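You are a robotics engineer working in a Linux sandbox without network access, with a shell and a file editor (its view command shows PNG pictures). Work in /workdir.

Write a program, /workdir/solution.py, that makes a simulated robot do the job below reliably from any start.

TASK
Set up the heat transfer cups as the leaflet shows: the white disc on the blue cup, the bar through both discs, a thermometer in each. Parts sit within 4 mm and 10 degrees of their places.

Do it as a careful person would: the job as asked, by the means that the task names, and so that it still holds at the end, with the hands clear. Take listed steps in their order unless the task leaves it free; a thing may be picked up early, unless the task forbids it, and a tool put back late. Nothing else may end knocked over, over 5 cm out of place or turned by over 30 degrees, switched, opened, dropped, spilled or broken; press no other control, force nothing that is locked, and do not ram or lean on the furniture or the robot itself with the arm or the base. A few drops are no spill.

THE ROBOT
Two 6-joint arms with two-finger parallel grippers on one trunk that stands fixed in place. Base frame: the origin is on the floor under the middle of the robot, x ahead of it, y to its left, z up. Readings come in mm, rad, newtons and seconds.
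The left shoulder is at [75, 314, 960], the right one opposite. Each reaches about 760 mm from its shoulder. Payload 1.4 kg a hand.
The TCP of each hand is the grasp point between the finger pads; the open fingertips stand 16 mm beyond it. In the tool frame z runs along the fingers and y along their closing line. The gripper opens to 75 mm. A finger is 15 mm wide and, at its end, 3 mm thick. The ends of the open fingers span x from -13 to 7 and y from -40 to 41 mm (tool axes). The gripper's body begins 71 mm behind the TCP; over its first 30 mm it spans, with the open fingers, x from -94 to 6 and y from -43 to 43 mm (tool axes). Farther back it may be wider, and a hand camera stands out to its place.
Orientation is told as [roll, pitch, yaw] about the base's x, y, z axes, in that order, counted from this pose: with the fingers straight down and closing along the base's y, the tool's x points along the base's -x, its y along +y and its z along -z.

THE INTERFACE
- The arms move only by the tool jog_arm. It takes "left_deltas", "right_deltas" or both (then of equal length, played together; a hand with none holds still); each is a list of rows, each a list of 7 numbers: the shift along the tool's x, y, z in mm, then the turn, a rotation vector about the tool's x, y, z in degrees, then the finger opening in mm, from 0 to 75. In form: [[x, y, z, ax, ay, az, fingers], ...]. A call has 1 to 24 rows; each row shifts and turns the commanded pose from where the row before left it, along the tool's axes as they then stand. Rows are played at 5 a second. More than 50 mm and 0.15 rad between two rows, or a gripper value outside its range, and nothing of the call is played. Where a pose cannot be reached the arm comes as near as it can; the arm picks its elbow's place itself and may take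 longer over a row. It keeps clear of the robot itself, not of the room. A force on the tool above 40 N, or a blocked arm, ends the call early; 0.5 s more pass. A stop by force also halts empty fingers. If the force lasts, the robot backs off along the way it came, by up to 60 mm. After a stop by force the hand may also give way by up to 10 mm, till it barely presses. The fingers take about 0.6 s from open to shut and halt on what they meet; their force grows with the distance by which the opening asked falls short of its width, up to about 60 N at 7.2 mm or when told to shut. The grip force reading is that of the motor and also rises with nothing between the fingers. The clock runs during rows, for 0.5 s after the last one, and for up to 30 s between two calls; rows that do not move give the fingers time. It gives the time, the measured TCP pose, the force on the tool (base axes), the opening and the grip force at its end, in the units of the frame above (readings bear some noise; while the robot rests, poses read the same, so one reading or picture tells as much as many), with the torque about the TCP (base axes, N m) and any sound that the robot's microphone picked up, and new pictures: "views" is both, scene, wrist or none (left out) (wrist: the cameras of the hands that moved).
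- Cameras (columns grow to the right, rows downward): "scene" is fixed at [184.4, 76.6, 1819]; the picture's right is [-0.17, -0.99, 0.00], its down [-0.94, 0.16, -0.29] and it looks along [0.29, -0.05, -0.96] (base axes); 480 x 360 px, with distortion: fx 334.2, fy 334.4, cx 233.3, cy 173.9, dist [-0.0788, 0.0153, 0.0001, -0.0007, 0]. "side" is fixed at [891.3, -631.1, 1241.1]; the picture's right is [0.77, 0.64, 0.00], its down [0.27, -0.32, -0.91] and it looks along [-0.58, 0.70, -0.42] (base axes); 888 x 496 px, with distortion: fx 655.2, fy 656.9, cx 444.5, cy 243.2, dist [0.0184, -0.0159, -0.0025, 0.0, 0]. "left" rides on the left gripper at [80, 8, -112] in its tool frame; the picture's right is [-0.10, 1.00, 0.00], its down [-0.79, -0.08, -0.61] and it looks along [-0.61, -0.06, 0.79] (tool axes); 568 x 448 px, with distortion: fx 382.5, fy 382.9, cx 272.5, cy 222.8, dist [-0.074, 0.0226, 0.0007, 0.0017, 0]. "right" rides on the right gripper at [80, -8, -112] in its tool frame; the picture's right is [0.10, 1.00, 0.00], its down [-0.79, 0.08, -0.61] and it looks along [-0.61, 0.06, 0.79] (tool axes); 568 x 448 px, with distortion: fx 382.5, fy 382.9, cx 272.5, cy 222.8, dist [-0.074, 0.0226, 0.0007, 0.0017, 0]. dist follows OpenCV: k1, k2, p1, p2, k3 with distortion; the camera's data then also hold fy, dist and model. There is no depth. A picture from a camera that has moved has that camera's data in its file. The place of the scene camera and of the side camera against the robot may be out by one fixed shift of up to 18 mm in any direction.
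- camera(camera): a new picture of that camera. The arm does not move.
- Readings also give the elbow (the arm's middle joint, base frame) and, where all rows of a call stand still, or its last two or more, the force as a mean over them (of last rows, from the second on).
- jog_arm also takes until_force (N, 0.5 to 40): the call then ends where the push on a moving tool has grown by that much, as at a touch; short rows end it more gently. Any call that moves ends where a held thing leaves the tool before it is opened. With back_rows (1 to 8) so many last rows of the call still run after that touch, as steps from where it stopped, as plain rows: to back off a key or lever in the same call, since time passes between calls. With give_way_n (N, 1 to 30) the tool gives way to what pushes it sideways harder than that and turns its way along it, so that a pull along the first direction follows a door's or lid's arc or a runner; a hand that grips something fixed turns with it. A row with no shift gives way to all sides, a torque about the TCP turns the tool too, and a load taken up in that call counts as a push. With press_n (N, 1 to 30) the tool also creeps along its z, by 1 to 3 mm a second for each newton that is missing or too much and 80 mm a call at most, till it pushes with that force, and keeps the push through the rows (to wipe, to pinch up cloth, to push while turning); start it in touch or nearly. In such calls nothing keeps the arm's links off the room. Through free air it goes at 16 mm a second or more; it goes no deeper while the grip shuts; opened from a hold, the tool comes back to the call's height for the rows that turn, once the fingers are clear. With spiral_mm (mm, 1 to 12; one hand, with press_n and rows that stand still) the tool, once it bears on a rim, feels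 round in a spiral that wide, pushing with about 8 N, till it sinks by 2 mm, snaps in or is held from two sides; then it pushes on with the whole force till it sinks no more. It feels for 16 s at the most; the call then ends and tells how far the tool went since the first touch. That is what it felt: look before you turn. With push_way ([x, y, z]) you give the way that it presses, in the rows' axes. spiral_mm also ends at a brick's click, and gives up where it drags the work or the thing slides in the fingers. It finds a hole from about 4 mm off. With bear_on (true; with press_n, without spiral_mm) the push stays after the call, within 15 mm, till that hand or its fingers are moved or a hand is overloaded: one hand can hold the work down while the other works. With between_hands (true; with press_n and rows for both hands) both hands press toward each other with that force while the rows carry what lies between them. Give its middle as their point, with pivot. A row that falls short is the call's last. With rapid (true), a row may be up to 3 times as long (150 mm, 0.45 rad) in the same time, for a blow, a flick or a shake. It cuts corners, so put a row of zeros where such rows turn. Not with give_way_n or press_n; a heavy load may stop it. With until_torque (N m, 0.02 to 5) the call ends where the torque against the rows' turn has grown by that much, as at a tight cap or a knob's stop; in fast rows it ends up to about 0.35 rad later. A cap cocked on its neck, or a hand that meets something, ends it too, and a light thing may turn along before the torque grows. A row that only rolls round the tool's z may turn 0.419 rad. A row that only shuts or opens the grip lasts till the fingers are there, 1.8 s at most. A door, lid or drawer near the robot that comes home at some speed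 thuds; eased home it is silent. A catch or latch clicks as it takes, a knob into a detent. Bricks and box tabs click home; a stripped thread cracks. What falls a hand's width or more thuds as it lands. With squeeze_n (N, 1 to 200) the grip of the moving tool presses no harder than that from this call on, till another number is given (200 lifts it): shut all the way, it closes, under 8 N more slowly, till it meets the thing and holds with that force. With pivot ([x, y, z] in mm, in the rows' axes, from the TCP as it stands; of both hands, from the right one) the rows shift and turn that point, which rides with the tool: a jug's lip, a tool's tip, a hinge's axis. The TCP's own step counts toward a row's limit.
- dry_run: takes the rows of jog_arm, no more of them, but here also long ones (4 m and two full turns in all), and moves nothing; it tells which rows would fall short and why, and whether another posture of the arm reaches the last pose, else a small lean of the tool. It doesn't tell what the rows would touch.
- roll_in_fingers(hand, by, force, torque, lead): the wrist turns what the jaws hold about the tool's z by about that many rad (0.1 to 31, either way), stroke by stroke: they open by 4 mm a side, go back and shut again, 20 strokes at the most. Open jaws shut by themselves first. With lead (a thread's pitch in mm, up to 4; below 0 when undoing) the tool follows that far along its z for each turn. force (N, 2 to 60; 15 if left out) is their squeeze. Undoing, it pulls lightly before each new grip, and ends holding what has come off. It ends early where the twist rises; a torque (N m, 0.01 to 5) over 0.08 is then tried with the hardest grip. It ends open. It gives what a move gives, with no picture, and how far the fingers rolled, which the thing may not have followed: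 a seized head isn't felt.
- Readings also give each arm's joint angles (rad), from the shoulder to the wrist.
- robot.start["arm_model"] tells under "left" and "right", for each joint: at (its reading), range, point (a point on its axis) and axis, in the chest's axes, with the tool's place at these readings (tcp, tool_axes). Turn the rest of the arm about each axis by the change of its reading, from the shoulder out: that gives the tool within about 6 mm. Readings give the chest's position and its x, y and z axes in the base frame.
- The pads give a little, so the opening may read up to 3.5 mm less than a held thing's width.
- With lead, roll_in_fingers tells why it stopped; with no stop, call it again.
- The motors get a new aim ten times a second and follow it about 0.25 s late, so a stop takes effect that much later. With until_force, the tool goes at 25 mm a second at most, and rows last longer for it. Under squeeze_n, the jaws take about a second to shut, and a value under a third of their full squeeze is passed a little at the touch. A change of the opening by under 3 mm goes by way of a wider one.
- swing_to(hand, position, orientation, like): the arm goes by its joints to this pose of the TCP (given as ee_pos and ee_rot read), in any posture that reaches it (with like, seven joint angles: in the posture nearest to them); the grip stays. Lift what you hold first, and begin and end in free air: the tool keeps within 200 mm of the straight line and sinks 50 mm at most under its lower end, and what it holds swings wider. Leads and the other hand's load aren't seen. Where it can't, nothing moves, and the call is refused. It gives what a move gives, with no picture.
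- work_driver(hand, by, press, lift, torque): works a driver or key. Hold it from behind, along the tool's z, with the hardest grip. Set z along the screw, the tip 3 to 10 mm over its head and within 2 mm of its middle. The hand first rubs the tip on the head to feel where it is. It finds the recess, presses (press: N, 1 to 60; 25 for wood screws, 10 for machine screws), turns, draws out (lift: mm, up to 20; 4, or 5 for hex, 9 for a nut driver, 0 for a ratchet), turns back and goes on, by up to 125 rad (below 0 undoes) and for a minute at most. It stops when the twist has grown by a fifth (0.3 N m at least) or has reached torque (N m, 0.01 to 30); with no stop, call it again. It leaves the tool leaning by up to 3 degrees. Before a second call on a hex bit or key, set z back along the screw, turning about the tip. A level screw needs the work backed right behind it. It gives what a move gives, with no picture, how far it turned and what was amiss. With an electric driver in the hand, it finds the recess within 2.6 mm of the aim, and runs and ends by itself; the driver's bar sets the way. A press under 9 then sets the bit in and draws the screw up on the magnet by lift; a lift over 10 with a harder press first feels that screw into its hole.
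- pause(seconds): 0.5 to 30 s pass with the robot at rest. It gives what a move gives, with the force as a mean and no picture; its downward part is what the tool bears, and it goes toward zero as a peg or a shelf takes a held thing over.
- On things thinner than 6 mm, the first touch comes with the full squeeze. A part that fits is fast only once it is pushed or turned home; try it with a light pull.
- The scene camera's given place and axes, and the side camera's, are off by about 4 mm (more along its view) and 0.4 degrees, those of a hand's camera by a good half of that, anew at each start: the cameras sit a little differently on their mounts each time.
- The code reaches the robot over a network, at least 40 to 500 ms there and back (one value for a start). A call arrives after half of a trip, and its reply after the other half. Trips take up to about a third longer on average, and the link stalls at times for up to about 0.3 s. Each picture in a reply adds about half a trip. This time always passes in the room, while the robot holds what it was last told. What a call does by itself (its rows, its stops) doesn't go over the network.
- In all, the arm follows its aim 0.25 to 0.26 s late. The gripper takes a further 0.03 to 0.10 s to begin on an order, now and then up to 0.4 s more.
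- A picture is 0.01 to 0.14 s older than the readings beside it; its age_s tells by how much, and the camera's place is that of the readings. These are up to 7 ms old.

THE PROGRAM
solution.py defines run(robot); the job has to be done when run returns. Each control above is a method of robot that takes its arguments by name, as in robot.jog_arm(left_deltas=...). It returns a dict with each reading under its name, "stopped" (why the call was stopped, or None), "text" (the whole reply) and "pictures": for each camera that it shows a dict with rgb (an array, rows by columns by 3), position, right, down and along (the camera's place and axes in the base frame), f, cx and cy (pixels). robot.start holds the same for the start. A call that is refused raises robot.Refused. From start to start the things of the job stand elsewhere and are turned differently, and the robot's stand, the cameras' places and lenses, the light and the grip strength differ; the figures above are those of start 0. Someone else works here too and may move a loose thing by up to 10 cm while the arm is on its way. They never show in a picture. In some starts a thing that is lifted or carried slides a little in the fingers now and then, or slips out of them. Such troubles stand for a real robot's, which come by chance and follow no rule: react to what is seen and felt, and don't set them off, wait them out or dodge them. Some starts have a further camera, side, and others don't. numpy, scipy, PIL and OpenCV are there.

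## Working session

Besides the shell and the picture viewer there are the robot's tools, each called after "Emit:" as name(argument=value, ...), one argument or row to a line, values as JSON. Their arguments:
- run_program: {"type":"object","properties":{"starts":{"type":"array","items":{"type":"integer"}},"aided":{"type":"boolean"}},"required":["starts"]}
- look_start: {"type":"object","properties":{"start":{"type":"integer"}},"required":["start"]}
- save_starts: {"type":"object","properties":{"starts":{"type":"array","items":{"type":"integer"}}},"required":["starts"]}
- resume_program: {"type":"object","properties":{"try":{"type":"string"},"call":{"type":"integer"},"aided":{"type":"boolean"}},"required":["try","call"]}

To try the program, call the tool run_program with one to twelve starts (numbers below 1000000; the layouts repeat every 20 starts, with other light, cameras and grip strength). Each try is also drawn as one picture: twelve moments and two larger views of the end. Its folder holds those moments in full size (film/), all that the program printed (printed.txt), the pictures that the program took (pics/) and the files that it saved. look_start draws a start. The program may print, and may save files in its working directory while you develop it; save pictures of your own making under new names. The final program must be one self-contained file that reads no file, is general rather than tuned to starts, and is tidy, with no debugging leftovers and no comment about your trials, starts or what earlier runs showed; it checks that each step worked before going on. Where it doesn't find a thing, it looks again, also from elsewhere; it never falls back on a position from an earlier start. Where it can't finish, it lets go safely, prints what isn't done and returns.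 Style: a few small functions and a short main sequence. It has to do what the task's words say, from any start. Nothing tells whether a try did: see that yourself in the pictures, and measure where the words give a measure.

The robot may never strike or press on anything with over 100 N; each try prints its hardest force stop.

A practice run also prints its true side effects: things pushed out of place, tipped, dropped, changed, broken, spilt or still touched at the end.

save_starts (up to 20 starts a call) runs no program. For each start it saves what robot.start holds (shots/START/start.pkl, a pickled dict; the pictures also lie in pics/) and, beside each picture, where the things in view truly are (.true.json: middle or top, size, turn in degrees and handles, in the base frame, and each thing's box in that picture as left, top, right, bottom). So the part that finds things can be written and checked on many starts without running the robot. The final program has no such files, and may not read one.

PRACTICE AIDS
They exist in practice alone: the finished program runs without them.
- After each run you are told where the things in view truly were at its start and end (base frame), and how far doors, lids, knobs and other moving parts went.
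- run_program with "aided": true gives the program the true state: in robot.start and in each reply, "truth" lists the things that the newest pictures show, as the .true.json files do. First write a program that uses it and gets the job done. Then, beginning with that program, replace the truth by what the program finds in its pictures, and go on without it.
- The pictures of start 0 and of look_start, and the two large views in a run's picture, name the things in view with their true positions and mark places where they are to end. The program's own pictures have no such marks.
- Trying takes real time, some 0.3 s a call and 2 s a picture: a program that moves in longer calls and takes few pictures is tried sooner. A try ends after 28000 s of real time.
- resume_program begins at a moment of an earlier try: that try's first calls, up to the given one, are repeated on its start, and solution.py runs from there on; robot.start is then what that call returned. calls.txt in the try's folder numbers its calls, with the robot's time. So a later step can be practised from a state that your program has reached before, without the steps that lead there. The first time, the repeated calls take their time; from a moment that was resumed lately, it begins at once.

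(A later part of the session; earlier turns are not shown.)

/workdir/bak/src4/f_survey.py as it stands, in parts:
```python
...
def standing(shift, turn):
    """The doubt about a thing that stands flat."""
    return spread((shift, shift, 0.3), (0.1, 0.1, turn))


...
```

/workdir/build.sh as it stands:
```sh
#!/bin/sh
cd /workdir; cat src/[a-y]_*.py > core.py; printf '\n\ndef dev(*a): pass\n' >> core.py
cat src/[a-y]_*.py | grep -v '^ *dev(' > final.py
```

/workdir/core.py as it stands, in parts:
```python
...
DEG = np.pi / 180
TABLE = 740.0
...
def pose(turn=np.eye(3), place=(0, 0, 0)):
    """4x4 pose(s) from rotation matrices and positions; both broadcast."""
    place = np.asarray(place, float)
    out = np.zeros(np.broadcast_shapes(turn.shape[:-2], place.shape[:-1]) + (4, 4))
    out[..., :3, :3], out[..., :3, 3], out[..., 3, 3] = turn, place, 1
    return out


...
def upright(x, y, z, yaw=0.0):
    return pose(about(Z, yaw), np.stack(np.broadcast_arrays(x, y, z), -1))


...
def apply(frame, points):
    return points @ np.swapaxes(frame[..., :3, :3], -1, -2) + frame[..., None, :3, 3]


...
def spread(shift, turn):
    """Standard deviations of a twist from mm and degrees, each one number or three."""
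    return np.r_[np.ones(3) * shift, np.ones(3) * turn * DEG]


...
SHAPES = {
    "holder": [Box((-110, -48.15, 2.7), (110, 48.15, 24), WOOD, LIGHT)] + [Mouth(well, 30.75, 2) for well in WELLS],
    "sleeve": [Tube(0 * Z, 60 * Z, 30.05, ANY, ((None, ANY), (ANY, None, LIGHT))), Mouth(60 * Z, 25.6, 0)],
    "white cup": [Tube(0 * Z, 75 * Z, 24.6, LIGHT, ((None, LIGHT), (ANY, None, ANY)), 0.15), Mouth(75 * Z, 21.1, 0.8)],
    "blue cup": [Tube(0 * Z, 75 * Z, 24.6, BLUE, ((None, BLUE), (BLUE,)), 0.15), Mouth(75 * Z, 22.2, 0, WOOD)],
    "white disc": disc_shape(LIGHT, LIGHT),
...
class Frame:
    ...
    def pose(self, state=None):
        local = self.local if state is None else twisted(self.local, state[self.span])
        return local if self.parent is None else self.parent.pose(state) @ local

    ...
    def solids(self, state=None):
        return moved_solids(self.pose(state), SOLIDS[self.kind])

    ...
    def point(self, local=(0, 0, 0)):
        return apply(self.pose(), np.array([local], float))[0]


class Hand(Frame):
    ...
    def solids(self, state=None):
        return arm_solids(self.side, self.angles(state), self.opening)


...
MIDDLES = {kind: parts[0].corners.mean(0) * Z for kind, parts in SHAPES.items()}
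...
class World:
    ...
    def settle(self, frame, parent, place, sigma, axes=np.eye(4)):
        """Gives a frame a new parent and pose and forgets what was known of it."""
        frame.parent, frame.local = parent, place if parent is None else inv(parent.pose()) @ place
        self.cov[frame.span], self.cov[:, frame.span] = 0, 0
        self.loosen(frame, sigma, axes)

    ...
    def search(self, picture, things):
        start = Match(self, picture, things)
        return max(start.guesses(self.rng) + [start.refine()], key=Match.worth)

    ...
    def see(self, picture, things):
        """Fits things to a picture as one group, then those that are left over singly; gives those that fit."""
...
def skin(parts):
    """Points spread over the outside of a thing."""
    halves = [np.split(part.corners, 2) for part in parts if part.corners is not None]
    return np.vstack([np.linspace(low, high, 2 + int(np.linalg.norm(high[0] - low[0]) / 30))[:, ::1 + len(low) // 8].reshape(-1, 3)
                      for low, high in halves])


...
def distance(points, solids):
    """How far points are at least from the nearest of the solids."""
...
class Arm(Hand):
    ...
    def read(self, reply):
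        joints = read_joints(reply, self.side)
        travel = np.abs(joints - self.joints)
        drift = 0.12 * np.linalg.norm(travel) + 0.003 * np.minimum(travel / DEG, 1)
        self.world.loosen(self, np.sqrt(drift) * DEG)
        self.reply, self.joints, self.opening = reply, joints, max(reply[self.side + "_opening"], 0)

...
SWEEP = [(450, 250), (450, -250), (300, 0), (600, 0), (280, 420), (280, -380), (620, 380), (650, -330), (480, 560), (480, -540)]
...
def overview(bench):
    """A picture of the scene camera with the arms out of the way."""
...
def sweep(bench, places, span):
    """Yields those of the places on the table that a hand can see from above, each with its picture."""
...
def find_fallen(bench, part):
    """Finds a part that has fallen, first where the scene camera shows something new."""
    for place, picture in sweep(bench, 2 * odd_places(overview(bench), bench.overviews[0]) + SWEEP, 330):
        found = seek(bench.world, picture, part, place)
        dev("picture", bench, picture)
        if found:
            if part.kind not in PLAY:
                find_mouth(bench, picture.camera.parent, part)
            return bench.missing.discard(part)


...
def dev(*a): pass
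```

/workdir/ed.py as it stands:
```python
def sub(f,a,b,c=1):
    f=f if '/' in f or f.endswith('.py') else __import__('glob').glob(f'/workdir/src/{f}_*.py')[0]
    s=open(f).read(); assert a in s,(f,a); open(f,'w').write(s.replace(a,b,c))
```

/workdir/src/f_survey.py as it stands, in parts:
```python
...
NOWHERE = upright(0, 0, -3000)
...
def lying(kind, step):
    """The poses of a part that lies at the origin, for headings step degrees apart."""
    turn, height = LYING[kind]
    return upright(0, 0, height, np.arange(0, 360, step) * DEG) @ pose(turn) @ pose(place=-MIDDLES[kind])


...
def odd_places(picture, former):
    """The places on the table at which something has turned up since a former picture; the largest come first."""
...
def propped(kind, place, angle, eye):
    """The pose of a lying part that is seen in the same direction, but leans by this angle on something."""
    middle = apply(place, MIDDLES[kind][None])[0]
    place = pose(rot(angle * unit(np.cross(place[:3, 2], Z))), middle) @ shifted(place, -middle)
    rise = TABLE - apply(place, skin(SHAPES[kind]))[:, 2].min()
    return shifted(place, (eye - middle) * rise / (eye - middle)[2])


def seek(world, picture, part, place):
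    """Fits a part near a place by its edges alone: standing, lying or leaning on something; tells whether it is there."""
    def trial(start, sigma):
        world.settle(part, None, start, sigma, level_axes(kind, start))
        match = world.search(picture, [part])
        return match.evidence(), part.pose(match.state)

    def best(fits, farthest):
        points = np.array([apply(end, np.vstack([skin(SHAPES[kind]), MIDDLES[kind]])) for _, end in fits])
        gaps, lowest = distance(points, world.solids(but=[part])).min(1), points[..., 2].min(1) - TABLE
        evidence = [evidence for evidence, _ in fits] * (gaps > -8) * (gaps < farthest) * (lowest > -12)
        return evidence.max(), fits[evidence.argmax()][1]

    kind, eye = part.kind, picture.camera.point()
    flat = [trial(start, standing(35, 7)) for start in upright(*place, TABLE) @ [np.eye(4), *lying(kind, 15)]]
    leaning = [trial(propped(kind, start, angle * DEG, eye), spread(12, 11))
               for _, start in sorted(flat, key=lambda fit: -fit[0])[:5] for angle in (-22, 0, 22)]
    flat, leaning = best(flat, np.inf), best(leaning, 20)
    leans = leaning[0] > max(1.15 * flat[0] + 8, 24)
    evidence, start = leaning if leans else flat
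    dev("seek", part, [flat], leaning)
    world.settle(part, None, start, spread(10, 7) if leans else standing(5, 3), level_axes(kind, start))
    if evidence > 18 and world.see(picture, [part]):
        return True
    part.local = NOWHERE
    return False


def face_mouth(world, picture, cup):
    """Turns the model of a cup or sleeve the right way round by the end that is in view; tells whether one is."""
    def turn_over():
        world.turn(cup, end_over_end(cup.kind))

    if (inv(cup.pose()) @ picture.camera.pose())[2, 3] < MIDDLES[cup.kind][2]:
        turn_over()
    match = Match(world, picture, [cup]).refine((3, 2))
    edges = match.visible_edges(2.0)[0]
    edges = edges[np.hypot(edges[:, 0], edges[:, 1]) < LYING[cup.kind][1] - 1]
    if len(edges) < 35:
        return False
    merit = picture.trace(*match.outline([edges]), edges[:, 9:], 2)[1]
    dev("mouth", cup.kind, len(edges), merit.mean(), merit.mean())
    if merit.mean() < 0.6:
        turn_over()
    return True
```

```bash
cd /workdir && cat > /tmp/e2.py <<'E'
from ed import sub
s=open('src/f_survey.py').read()
a=s.index('def seek('); b=s.index('def face_mouth')
new='''def seek(world, picture, part, place):
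    """Fits a part near a place by its edges alone: standing, lying or leaning on something; tells whether it is there."""
    def rest(start, shift, turn, leans):
        foot = points[apply(start, points)[:, 2].argmin()] if leans else MIDDLES[kind]
        world.settle(part, None, start, spread((shift, shift, 1), turn) if leans else standing(shift, turn), pose(start[:3, :3].T, foot))

    def trial(*start):
        rest(*start)
        match = world.search(picture, [part])
        return match.evidence(), part.pose(match.state)

    def best(fits, farthest):
        gaps = distance(apply(np.array([end for _, end in fits]), points), world.solids(but=[part])).min(1)
        evidence = [evidence for evidence, _ in fits] * (gaps > -8) * (gaps < farthest)
        return evidence.max(), fits[evidence.argmax()][1]

    kind, eye, points = part.kind, picture.camera.point(), np.vstack([skin(SHAPES[part.kind]), MIDDLES[part.kind]])
    flat = [trial(start, 35, 7, False) for start in upright(*place, TABLE) @ [np.eye(4), *lying(kind, 15)]]
    leaning = [trial(propped(kind, start, angle * DEG, eye), 14, 9, True)
               for _, start in sorted(flat, key=lambda fit: -fit[0])[:4] for angle in (-24, -10, 10, 24)]
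    flat, leaning = best(flat, np.inf), best(leaning, 20)
    leans = leaning[0] > max(1.15 * flat[0] + 8, 24)
    evidence, start = leaning if leans else flat
    dev("seek", part, [flat], leaning)
    rest(start, 6, 6 if leans else 3, leans)
    if evidence > 18 and world.see(picture, [part]):
        return True
    part.local = NOWHERE
    return False


'''
open('src/f_survey.py','w').write(s[:a]+new+s[b:])
sub('i','''    for place, picture in sweep(bench, 2 * odd_places(overview(bench), bench.overviews[0]) + SWEEP, 330):''',
'''    twice = [place for place in odd_places(overview(bench), bench.overviews[0]) for _ in range(2)]
    for place, picture in sweep(bench, twice + SWEEP, 330):''')
E
PYTHONPATH=. python /tmp/e2.py && ./build.sh && export OMP_NUM_THREADS=1 OPENBLAS_NUM_THREADS=1 && timeout 570 python t24.py 85 88 92 07 93 72 73 74 75 76 77 78 79 81 82 83 84 86 87 89 2>&1 | tail -70
```

```text
73 sleeve [([708.0, 328.0, 770.0], -155.0, 180), ([464.0, 156.0, 780.0], -178.0, 0)]
   30 NEAR    28 [720. 325. 770.] az 174 t0; 34 [723. 326. 771.] az 164 t2; mouth 80 0.38 True az -6 t180 True 7s
74 blue cup [([365.0, 17.0, 775.0], 138.0, 68)]
   23 NEAR    5 [370.   6. 765.] az -77 t90; 28 [362.  24. 776.] az -68 t115; mouth 79 0.78 True az 112 t65 True 8s
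   25 NEAR    11 [368.  18. 765.] az 103 t90; 46 [365.  18. 774.] az 110 t67; mouth 59 0.75 True az 110 t67 True 12s
   27 far    6 [585. -48. 765.] az 73 t90; 10 [582. -52. 767.] az 68 t97; False 7s
75 white cup [([573.0, 309.0, 765.0], -128.0, 90)]
   42 NEAR    43 [571. 307. 764.] az 141 t90; 0 [576. 306. 763.] az 140 t91; mouth 75 0.35 True az -39 t90 True 7s
   44 NEAR    59 [572. 307. 765.] az 142 t90; 0 [574. 305. 769.] az 142 t99; mouth 99 0.40 True az -38 t90 True 9s
76 thermometer [([506.0, -194.0, 745.0], -73.0, 89), ([583.0, -454.0, 848.0], -103.0, 2)]
   80 NEAR    54 [ 511. -194.  745.] az -163 t89; 58 [ 511. -193.  742.] az -163 t89; True 12s
77 thermometer [([410.0, 25.0, 860.0], -45.0, 1), ([564.0, -82.0, 760.0], 45.0, 100)]
   92 far    5 [398.  79. 745.] az -14 t89; 18 [635.  77. 764.] az 100 t78; False 13s
   94 far    11 [353.  91. 745.] az 164 t89; 14 [362.  93. 750.] az 168 t94; False 15s
   96 far    15 [651. 107. 745.] az 91 t89; 34 [631. 145. 767.] az -103 t76; True 12s
78 bar [([873.0, 313.0, 751.0], 101.0, 87)]
   58 far    0 [388.  78. 789.] az 83 t0; 0 [380.  54. 753.] az -108 t91; False 16s
79 thermometer [([533.0, -265.0, 745.0], 105.0, 89), ([606.0, -358.0, 848.0], -120.0, 2)]
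   89 far    25 [452. -26. 745.] az 21 t89; 46 [403. -66. 783.] az -173 t114; True 10s
81 sleeve [([485.0, 10.0, 770.0], 37.0, 90), ([390.0, 471.0, 770.0], -122.0, 0)]
   32 far    10 [471.  24. 770.] az 132 t90; 8 [347. -52. 772.] az 53 t98; False 8s
   34 far    8 [ 226. -119.  770.] az 128 t90; 20 [ 226. -118.  777.] az 129 t113; False 8s
   36 NEAR    27 [481.   6. 770.] az 128 t90; 0 [469.  17. 778.] az 131 t109; mouth 93 0.37 True az -52 t90 True 8s
81 blue cup [([670.0, -14.0, 765.0], 47.0, 90)]
   58 NEAR    31 [666. -11. 764.] az 138 t90; 31 [668. -11. 763.] az 138 t90; mouth 77 0.48 True az -42 t90 True 7s
   60 NEAR    16 [667. -11. 764.] az 137 t90; 20 [670. -15. 760.] az 137 t91; False 6s
81 blue cup [([493.0, 123.0, 777.0], -123.0, 0)]
   152 NEAR    55 [486. 123. 778.] az 131 t0; 56 [486. 123. 778.] az 149 t0; mouth 97 0.96 True az 131 t0 True 7s
82 sleeve [([337.0, 191.0, 770.0], -75.0, 0), ([582.0, 116.0, 780.0], -167.0, 0)]
   16 NEAR    73 [329. 195. 770.] az 15 t0; -0 [326. 195. 772.] az 27 t3; mouth 104 0.99 True az 15 t0 True 10s
82 blue cup [([779.0, -366.0, 777.0], 169.0, 0)]
   29 NEAR    27 [ 780. -361.  777.] az 157 t0; 0 [ 788. -363.  777.] az 69 t0; mouth 54 0.82 True az 157 t0 True 8s
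82 white cup [([561.0, 255.0, 764.0], -112.0, 90)]
   52 far    -0 [477.  63. 777.] az -8 t0; -0 [479.  57. 778.] az 113 t10; False 9s
83 bar [([561.0, -40.0, 761.0], 26.0, 91)]
   66 NEAR    22 [558.  -6. 750.] az -67 t87; 75 [544. -16. 761.] az -63 t91; True 22s
   68 NEAR    11 [564.  -3. 750.] az -67 t87; 44 [544. -15. 762.] az -63 t90; True 20s
   70 NEAR    15 [534.   0. 750.] az 122 t87; 27 [563. -10. 739.] az -61 t90; True 20s
07 thermometer [([503.0, -389.0, 784.0], 53.0, 114), ([568.0, -352.0, 848.0], -91.0, 2)]
   78 NEAR    1 [ 559. -372.  745.] az -1 t89; 35 [ 535. -401.  737.] az -130 t86; True 10s
   80 far    28 [453.  12. 745.] az 152 t89; 40 [446.  24. 766.] az -33 t104; True 10s
   84 NEAR    5 [ 513. -372.  745.] az 179 t89; 36 [ 533. -401.  738.] az -129 t87; True 12s
84 sleeve [([572.0, 45.0, 770.0], 31.0, 0), ([556.0, 315.0, 770.0], -95.0, 0)]
   8 NEAR    70 [571. 311. 770.] az 1 t0; 0 [564. 312. 771.] az 23 t2; mouth 100 0.99 True az 2 t0 True 12s
84 sleeve [([475.0, -146.0, 769.0], 1.0, 90), ([418.0, 55.0, 780.0], 161.0, 0)]
   21 NEAR    60 [ 488. -147.  770.] az -89 t90; 61 [ 489. -146.  767.] az -89 t90; mouth 102 0.90 True az -89 t90 True 11s
85 sleeve [([596.0, 270.0, 770.0], 124.0, 0), ([588.0, 393.0, 770.0], 142.0, 90)]
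   8 NEAR    32 [595. 399. 770.] az -129 t90; 0 [593. 281. 778.] az -8 t19; mouth 98 0.32 True az 51 t90 True 11s
86 blue cup [([707.0, -302.0, 765.0], -91.0, 90)]
   23 NEAR    42 [ 710. -287.  765.] az -179 t90; 0 [ 712. -284.  764.] az -179 t90; mouth 83 0.60 True az -179 t90 True 10s
86 blue cup [([544.0, 175.0, 765.0], 1.0, 90)]
   32 NEAR    38 [532. 185. 764.] az 92 t90; 0 [534. 181. 763.] az 90 t92; False az 92 t90 True 10s
86 white cup [([545.0, 98.0, 765.0], 62.0, 90)]
   46 NEAR    56 [537. 109. 765.] az 153 t90; 0 [539. 109. 764.] az 153 t89; mouth 80 0.44 True az -27 t90 True 11s
87 white cup [([644.0, 238.0, 765.0], -35.0, 90)]
   23 NEAR    47 [636. 238. 765.] az -125 t90; 0 [638. 246. 767.] az -125 t91; mouth 80 0.35 True az 55 t90 True 12s
87 blue cup [([429.0, -139.0, 765.0], 138.0, 90)]
   48 NEAR    38 [ 423. -136.  765.] az -131 t90; 38 [ 425. -134.  762.] az -131 t91; mouth 86 0.45 True az 49 t90 True 11s
88 sleeve [([231.0, 246.0, 770.0], 114.0, 0), ([303.0, 353.0, 770.0], 129.0, 90)]
   12 NEAR    52 [298. 354. 770.] az -141 t90; 0 [223. 252. 774.] az 90 t11; False az -141 t90 True 11s
89 sleeve [([503.0, 24.0, 780.0], -150.0, 0), ([462.0, 94.0, 794.0], -83.0, 0)]
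   19 NEAR    7 [472.  84. 770.] az -166 t0; 34 [471.  84. 774.] az 165 t6; mouth 99 0.74 True az 165 t5 True 7s
89 blue cup [([801.0, 37.0, 765.0], 92.0, 90)]
   40 NEAR    24 [792.  36. 764.] az -179 t90; 26 [796.  35. 762.] az -179 t90; mouth 67 0.54 True az 1 t90 True 10s
92 thermometer [([495.0, -308.0, 783.0], 66.0, 114), ([545.0, -260.0, 848.0], -81.0, 2)]
   75 NEAR    0 [ 517. -276.  845.] az -49 t0; 51 [ 485. -317.  784.] az -79 t115; True 11s
   77 NEAR    19 [ 521. -324.  745.] az -109 t89; 21 [ 493. -313.  774.] az -89 t107; True 12s
   79 NEAR    12 [ 569. -291.  745.] az -171 t89; 39 [ 493. -313.  772.] az -90 t106; True 11s
93 thermometer [([525.0, 148.0, 860.0], -109.0, 2), ([461.0, -30.0, 745.0], 65.0, 89)]
   101 NEAR    50 [459. -35. 745.] az 155 t89; 51 [458. -36. 748.] az 156 t87; True 8s
```

```bash
cd /workdir && cat > /tmp/e3.py <<'E'
from ed import sub
sub('f','np.cross(place[:3, 2], Z))), middle)','np.cross(place[:3, 2], eye - middle))), middle)')
sub('f','but leans by this angle on something.','but leans on something, turned by this angle.')
sub('f','for angle in (-24, -10, 10, 24)]','for angle in (-28, -12, 12, 28)]')
sub('f','''        gaps = distance(apply(np.array([end for _, end in fits]), points), world.solids(but=[part])).min(1)
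        evidence = [evidence for evidence, _ in fits] * (gaps > -8) * (gaps < farthest)''','''        placed = apply(np.array([end for _, end in fits]), points)
        gaps, sunk = distance(placed, world.solids(but=[part])).min(1), TABLE - placed[..., 2].min(1)
        evidence = [evidence for evidence, _ in fits] * (-8 < gaps) * (gaps < farthest) * (sunk < 7)''')
E
PYTHONPATH=. python /tmp/e3.py && ./build.sh && export OMP_NUM_THREADS=1 OPENBLAS_NUM_THREADS=1 && timeout 570 python t24.py 92 07 74 77 83 2>&1 | tail -70
```

```text
74 blue cup [([365.0, 17.0, 775.0], 138.0, 68)]
   23 NEAR    5 [370.   6. 765.] az -77 t90; 28 [362.  23. 775.] az -68 t115; mouth 79 0.79 True az 112 t65 True 10s
   25 NEAR    11 [368.  18. 765.] az 103 t90; 46 [365.  19. 774.] az 110 t67; mouth 59 0.75 True az 110 t67 True 10s
   27 far    6 [585. -48. 765.] az 73 t90; 11 [576. -52. 776.] az 57 t113; False 6s
77 thermometer [([410.0, 25.0, 860.0], -45.0, 1), ([564.0, -82.0, 760.0], 45.0, 100)]
   92 far    5 [398.  79. 745.] az -14 t89; 25 [635.  84. 764.] az 101 t78; True 11s
   94 far    11 [353.  91. 745.] az 164 t89; 14 [367.  85. 742.] az 164 t89; False 9s
   96 far    15 [651. 107. 745.] az 91 t89; 37 [630. 157. 769.] az -75 t106; True 11s
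83 bar [([561.0, -40.0, 761.0], 26.0, 91)]
   66 NEAR    22 [558.  -6. 750.] az -67 t87; 29 [543. -16. 753.] az -69 t83; True 23s
   68 NEAR    11 [564.  -3. 750.] az -67 t87; 1 [556.  -5. 764.] az -68 t100; False 23s
   70 NEAR    15 [534.   0. 750.] az 122 t87; 0 [515.  -5. 769.] az 100 t105; False 24s
07 thermometer [([503.0, -389.0, 784.0], 53.0, 114), ([568.0, -352.0, 848.0], -91.0, 2)]
   78 NEAR    1 [ 559. -372.  745.] az -1 t89; 35 [ 496. -390.  782.] az -104 t114; True 9s
   80 far    28 [453.  12. 745.] az 152 t89; 40 [430.  45. 794.] az 140 t60; True 11s
   84 NEAR    5 [ 513. -372.  745.] az 179 t89; 36 [ 496. -391.  782.] az -104 t114; True 12s
92 thermometer [([495.0, -308.0, 783.0], 66.0, 114), ([545.0, -260.0, 848.0], -81.0, 2)]
   75 NEAR    0 [ 517. -276.  845.] az -49 t0; 53 [ 487. -316.  782.] az -79 t114; True 11s
   77 NEAR    19 [ 521. -324.  745.] az -109 t89; 29 [ 497. -315.  771.] az -89 t107; True 9s
   79 NEAR    12 [ 569. -291.  745.] az -171 t89; 47 [ 484. -314.  782.] az -80 t114; True 12s
```

```bash
cd /workdir && sed -i 's/for angle in (-28, -12, 12, 28)\]/for angle in (-28, -12, 0, 12, 28)]/' src/f_survey.py && ./build.sh && grep -h "STEP 7" runs/018_start92/log.txt runs/018_start107/log.txt; grep -h "STEP 1" runs/018_start88/log.txt
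cat > solution.py <<'E'
import sys,os
sys.path.insert(0,'/workdir')
import devrun
def run(robot): devrun.run(robot,resume='/workdir/runs/018_start92/step7.pkl',drops=(7,))
E
```

```text
=== STEP 7 after call 297 t 758 real 914
=== STEP 7 after call 325 t 827 real 1001
=== STEP 1 after call 96 t 300 real 297
```

Emit:
resume_program(
  try="018_start92",
  call=297,
  aided=true,
)

```text
start 92: the program ran to its end; ended at 1372 s after 217 calls; force stops 0; side effects: none; picture: runs/019_start92/film.png
truly, at the start (base frame, mm): weighted cup holder middle [387.0, 42.0, 752.0], turned 85.0 degrees; small sleeve middle [328.0, 318.0, 770.0], turned 38.0 degrees; small white cup middle [507.0, 111.0, 777.0], turned 47.0 degrees; small black disc middle [478.0, 297.0, 749.0], turned -65.0 degrees; small sleeve middle [597.0, 399.0, 770.0], turned 61.0 degrees; small blue cup middle [604.0, -119.0, 777.0], turned -176.0 degrees; small white disc middle [295.0, -182.0, 749.0], turned 174.0 degrees; small wrapped bar middle [505.0, -121.0, 812.0], turned -91.0 degrees; short thermometer middle [481.0, -272.0, 848.0], turned -81.0 degrees; short thermometer middle [544.0, -260.0, 848.0], turned -81.0 degrees; green and blue rung middle [245.0, -540.0, 753.0], turned -176.0 degrees; thumb nut middle [385.0, -540.0, 749.0], turned -90.0 degrees; green and blue rung middle [245.0, -615.0, 753.0], turned -4.0 degrees; red and yellow rung middle [400.0, -615.0, 753.0], turned 3.0 degrees; red and yellow rung middle [245.0, -690.0, 753.0], turned 6.0 degrees; red and yellow rung middle [400.0, -690.0, 753.0], turned 174.0 degrees
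truly, at the end (base frame, mm): weighted cup holder middle [387.0, 42.0, 752.0], turned 85.0 degrees; small sleeve middle [381.0, -13.0, 780.0], turned 84.0 degrees; small white cup middle [381.0, -14.0, 793.0], turned -3.0 degrees; small black disc middle [381.0, -15.0, 833.0], turned 87.0 degrees; small sleeve middle [391.0, 96.0, 780.0], turned 17.0 degrees; small blue cup middle [392.0, 95.0, 793.0], turned -164.0 degrees; small white disc middle [392.0, 94.0, 833.0], turned -98.0 degrees; small wrapped bar middle [387.0, 40.0, 824.0], turned -96.0 degrees; short thermometer middle [393.0, 105.0, 860.0], turned 150.0 degrees; short thermometer middle [379.0, -24.0, 860.0], turned -40.0 degrees; green and blue rung middle [245.0, -615.0, 753.0], turned -4.0 degrees; green and blue rung middle [245.0, -540.0, 753.0], turned -176.0 degrees; red and yellow rung middle [245.0, -690.0, 753.0], turned 6.0 degrees; loupe middle [290.0, 720.0, 751.0], turned -70.0 degrees; thumb nut middle [385.0, -540.0, 749.0], turned -90.0 degrees; red and yellow rung middle [400.0, -615.0, 753.0], turned 3.0 degrees
done
real 555 cpu 105
```

```bash
cd /workdir && grep -vE '^pic|trim|lower' runs/019_start92/log.txt | cut -c1-220
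```

```text
=== STEP 7 after call 297 t 0 real 0
PLAN thermometer [ 467.3 -268.1  748. ] yaw 0 right pitch 40 cost 0.7 direct
  grip c311 opening 5.6 force 32.1 point [-2.5 -0.1  2.2]
DROP thermometer [ 477.8 -184.2  834.2] after call 314
  TEXT 315 None ['heard: thud']
TROUBLE c316 test drop @ ['deliver:1845', 'travel:73']
  seek thermometer 71 [ 409.5 -270.8  745.3] az -134 tilt 89; 74 [ 409.7 -270.6  745.2] az -134 tilt 88;
   truth [([426.0, -269.0, 745.0], 46.0, 89), ([545.0, -259.0, 848.0], -81.0, 2)]
PLAN thermometer [ 481.8 -195.5  743.1] yaw -134 right pitch 68 cost 11.8 direct
  grip c340 opening 5.0 force 32.5 point [-5.1 -2.3 16.4]
  slid thermometer 0.48 0.59 [ 64.   -2.7   3.9  -0.9 -18.6   0.5]
  TEXT 347 stopped in row 1 (right hand): the held thing left the tool; the commanded pose is now the measured one ['heard: thud', 'stopped in row 1 (right hand): the held thing left the tool; the commanded pose is now t
TROUBLE c347 the right arm stopped: stopped in row 1 (right hand): the held thing left the tool; the commanded pose is now the measured one @ ['deliver:1848', 'put_in:1793', 'line_up:1741', 'glide:1141', 'follow:1126', '
  seek thermometer 48 [438.8 212.3 745.4] az 56 tilt 89; 54 [434.7 214.3 754.6] az 52 tilt 97;
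   truth [([444.0, 210.0, 757.0], 140.0, 98), ([545.0, -259.0, 848.0], -81.0, 2)]
PLAN thermometer [379.9 125.3 743.4] yaw 56 left pitch 72 cost 9.3 direct
  slid thermometer 0.45 0.62 [-0.  11.  -0.6  4.1  0.  -0.1]
  grip c370 opening 5.9 force 32.7 point [-5.5 -1.6 13.4]
  hover c424 xyz [ 1.8 -2.3 88.1] rot [-2.2  0.6  0. ] sd 0.60 point [-6.   0.2 13.1]
  hover c434 xyz [-2.3 -2.4 33.3] rot [ 0.1  0.2 -0. ] sd 2.71 point [-5.9  0.1 13.2]
PLACED thermometer xyz [-5.5 -7.4  0.8] rot [-1.4  3.4  0. ] at [373.3 103.  761.2]
   truth [([393.0, 105.0, 860.0], [760.0, 960.0], 150.0, 2), ([545.0, -259.0, 848.0], [748.0, 948.0], -81.0, 2)]
PLACED thermometer xyz [ 0.2 -3.6 -1.3] rot [-1.4  1.1 -0.7] at [380.8 104.6 759.6]
   truth [([393.0, 105.0, 860.0], [760.0, 960.0], 150.0, 2), ([545.0, -259.0, 848.0], [748.0, 948.0], -81.0, 2)]
=== STEP 8 after call 448 t 1197 real 396
PLAN thermometer [ 530.9 -256.7  748. ] yaw 0 right pitch 28 cost 0.2 direct
  grip c460 opening 5.6 force 32.6 point [-0.8  0.4  4.5]
  hover c488 xyz [ 2.2  1.1 87.7] rot [-0.6  0.2  0. ] sd 0.53 point [-2.1  0.1  3.9]
  hover c498 xyz [-0.9 -2.5 33.1] rot [0.  0.1 0.3] sd 1.34 point [-1.9  0.1  3.4]
PLACED thermometer xyz [ 1.2 -0.4  0.8] rot [-0.9 -0.6 -0.9] at [368.2 -20.8 761.6]
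   truth [([393.0, 105.0, 860.0], [760.0, 960.0], 150.0, 2), ([379.0, -24.0, 860.0], [760.0, 960.0], -40.0, 1)]
```

```bash
cd /workdir && ./build.sh && cat > lint.py <<'E'
import ast,re,sys,collections
src=open('final.py').read(); t=ast.parse(src)
words=collections.Counter(re.findall(r'[A-Za-z_]\w*',src))
for n in ast.walk(t):
    if isinstance(n,(ast.FunctionDef,ast.ClassDef)) and words[n.name]<2 and n.name!='run': print('unused def',n.name)
    if isinstance(n,ast.Attribute) and isinstance(n.ctx,ast.Store) and words[n.attr]<2: print('unused attr',n.attr)
    if isinstance(n,ast.FunctionDef):
        st=[x.id for x in ast.walk(n) if isinstance(x,ast.Name) and isinstance(x.ctx,ast.Store)]+[a.arg for a in n.args.args]
        ld={x.id for x in ast.walk(n) if isinstance(x,ast.Name) and isinstance(x.ctx,ast.Load)}
        u={s for s in st if s not in ld and s not in('_','self')}
        if u: print('unused local',n.name,u)
        if n.end_lineno-n.lineno>24: print('long',n.name,n.end_lineno-n.lineno)
for n in t.body:
    if isinstance(n,ast.Assign):
        for x in ast.walk(n):
            if isinstance(x,ast.Name) and isinstance(x.ctx,ast.Store) and words[x.id]<2: print('unused',x.id)
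L=src.split('\n'); print(len(L),'lines; >120:',sum(len(l)>120 for l in L),'>130:',sum(len(l)>130 for l in L),'max',max(map(len,L)), 'dev' in words)
E
python lint.py && cp final.py solution.py && python -c "import solution"
```

```text
long seek 28
long plan_move 33
unused local edges {'eye'}
long guesses 28
1940 lines; >120: 70 >130: 24 max 150 False
```

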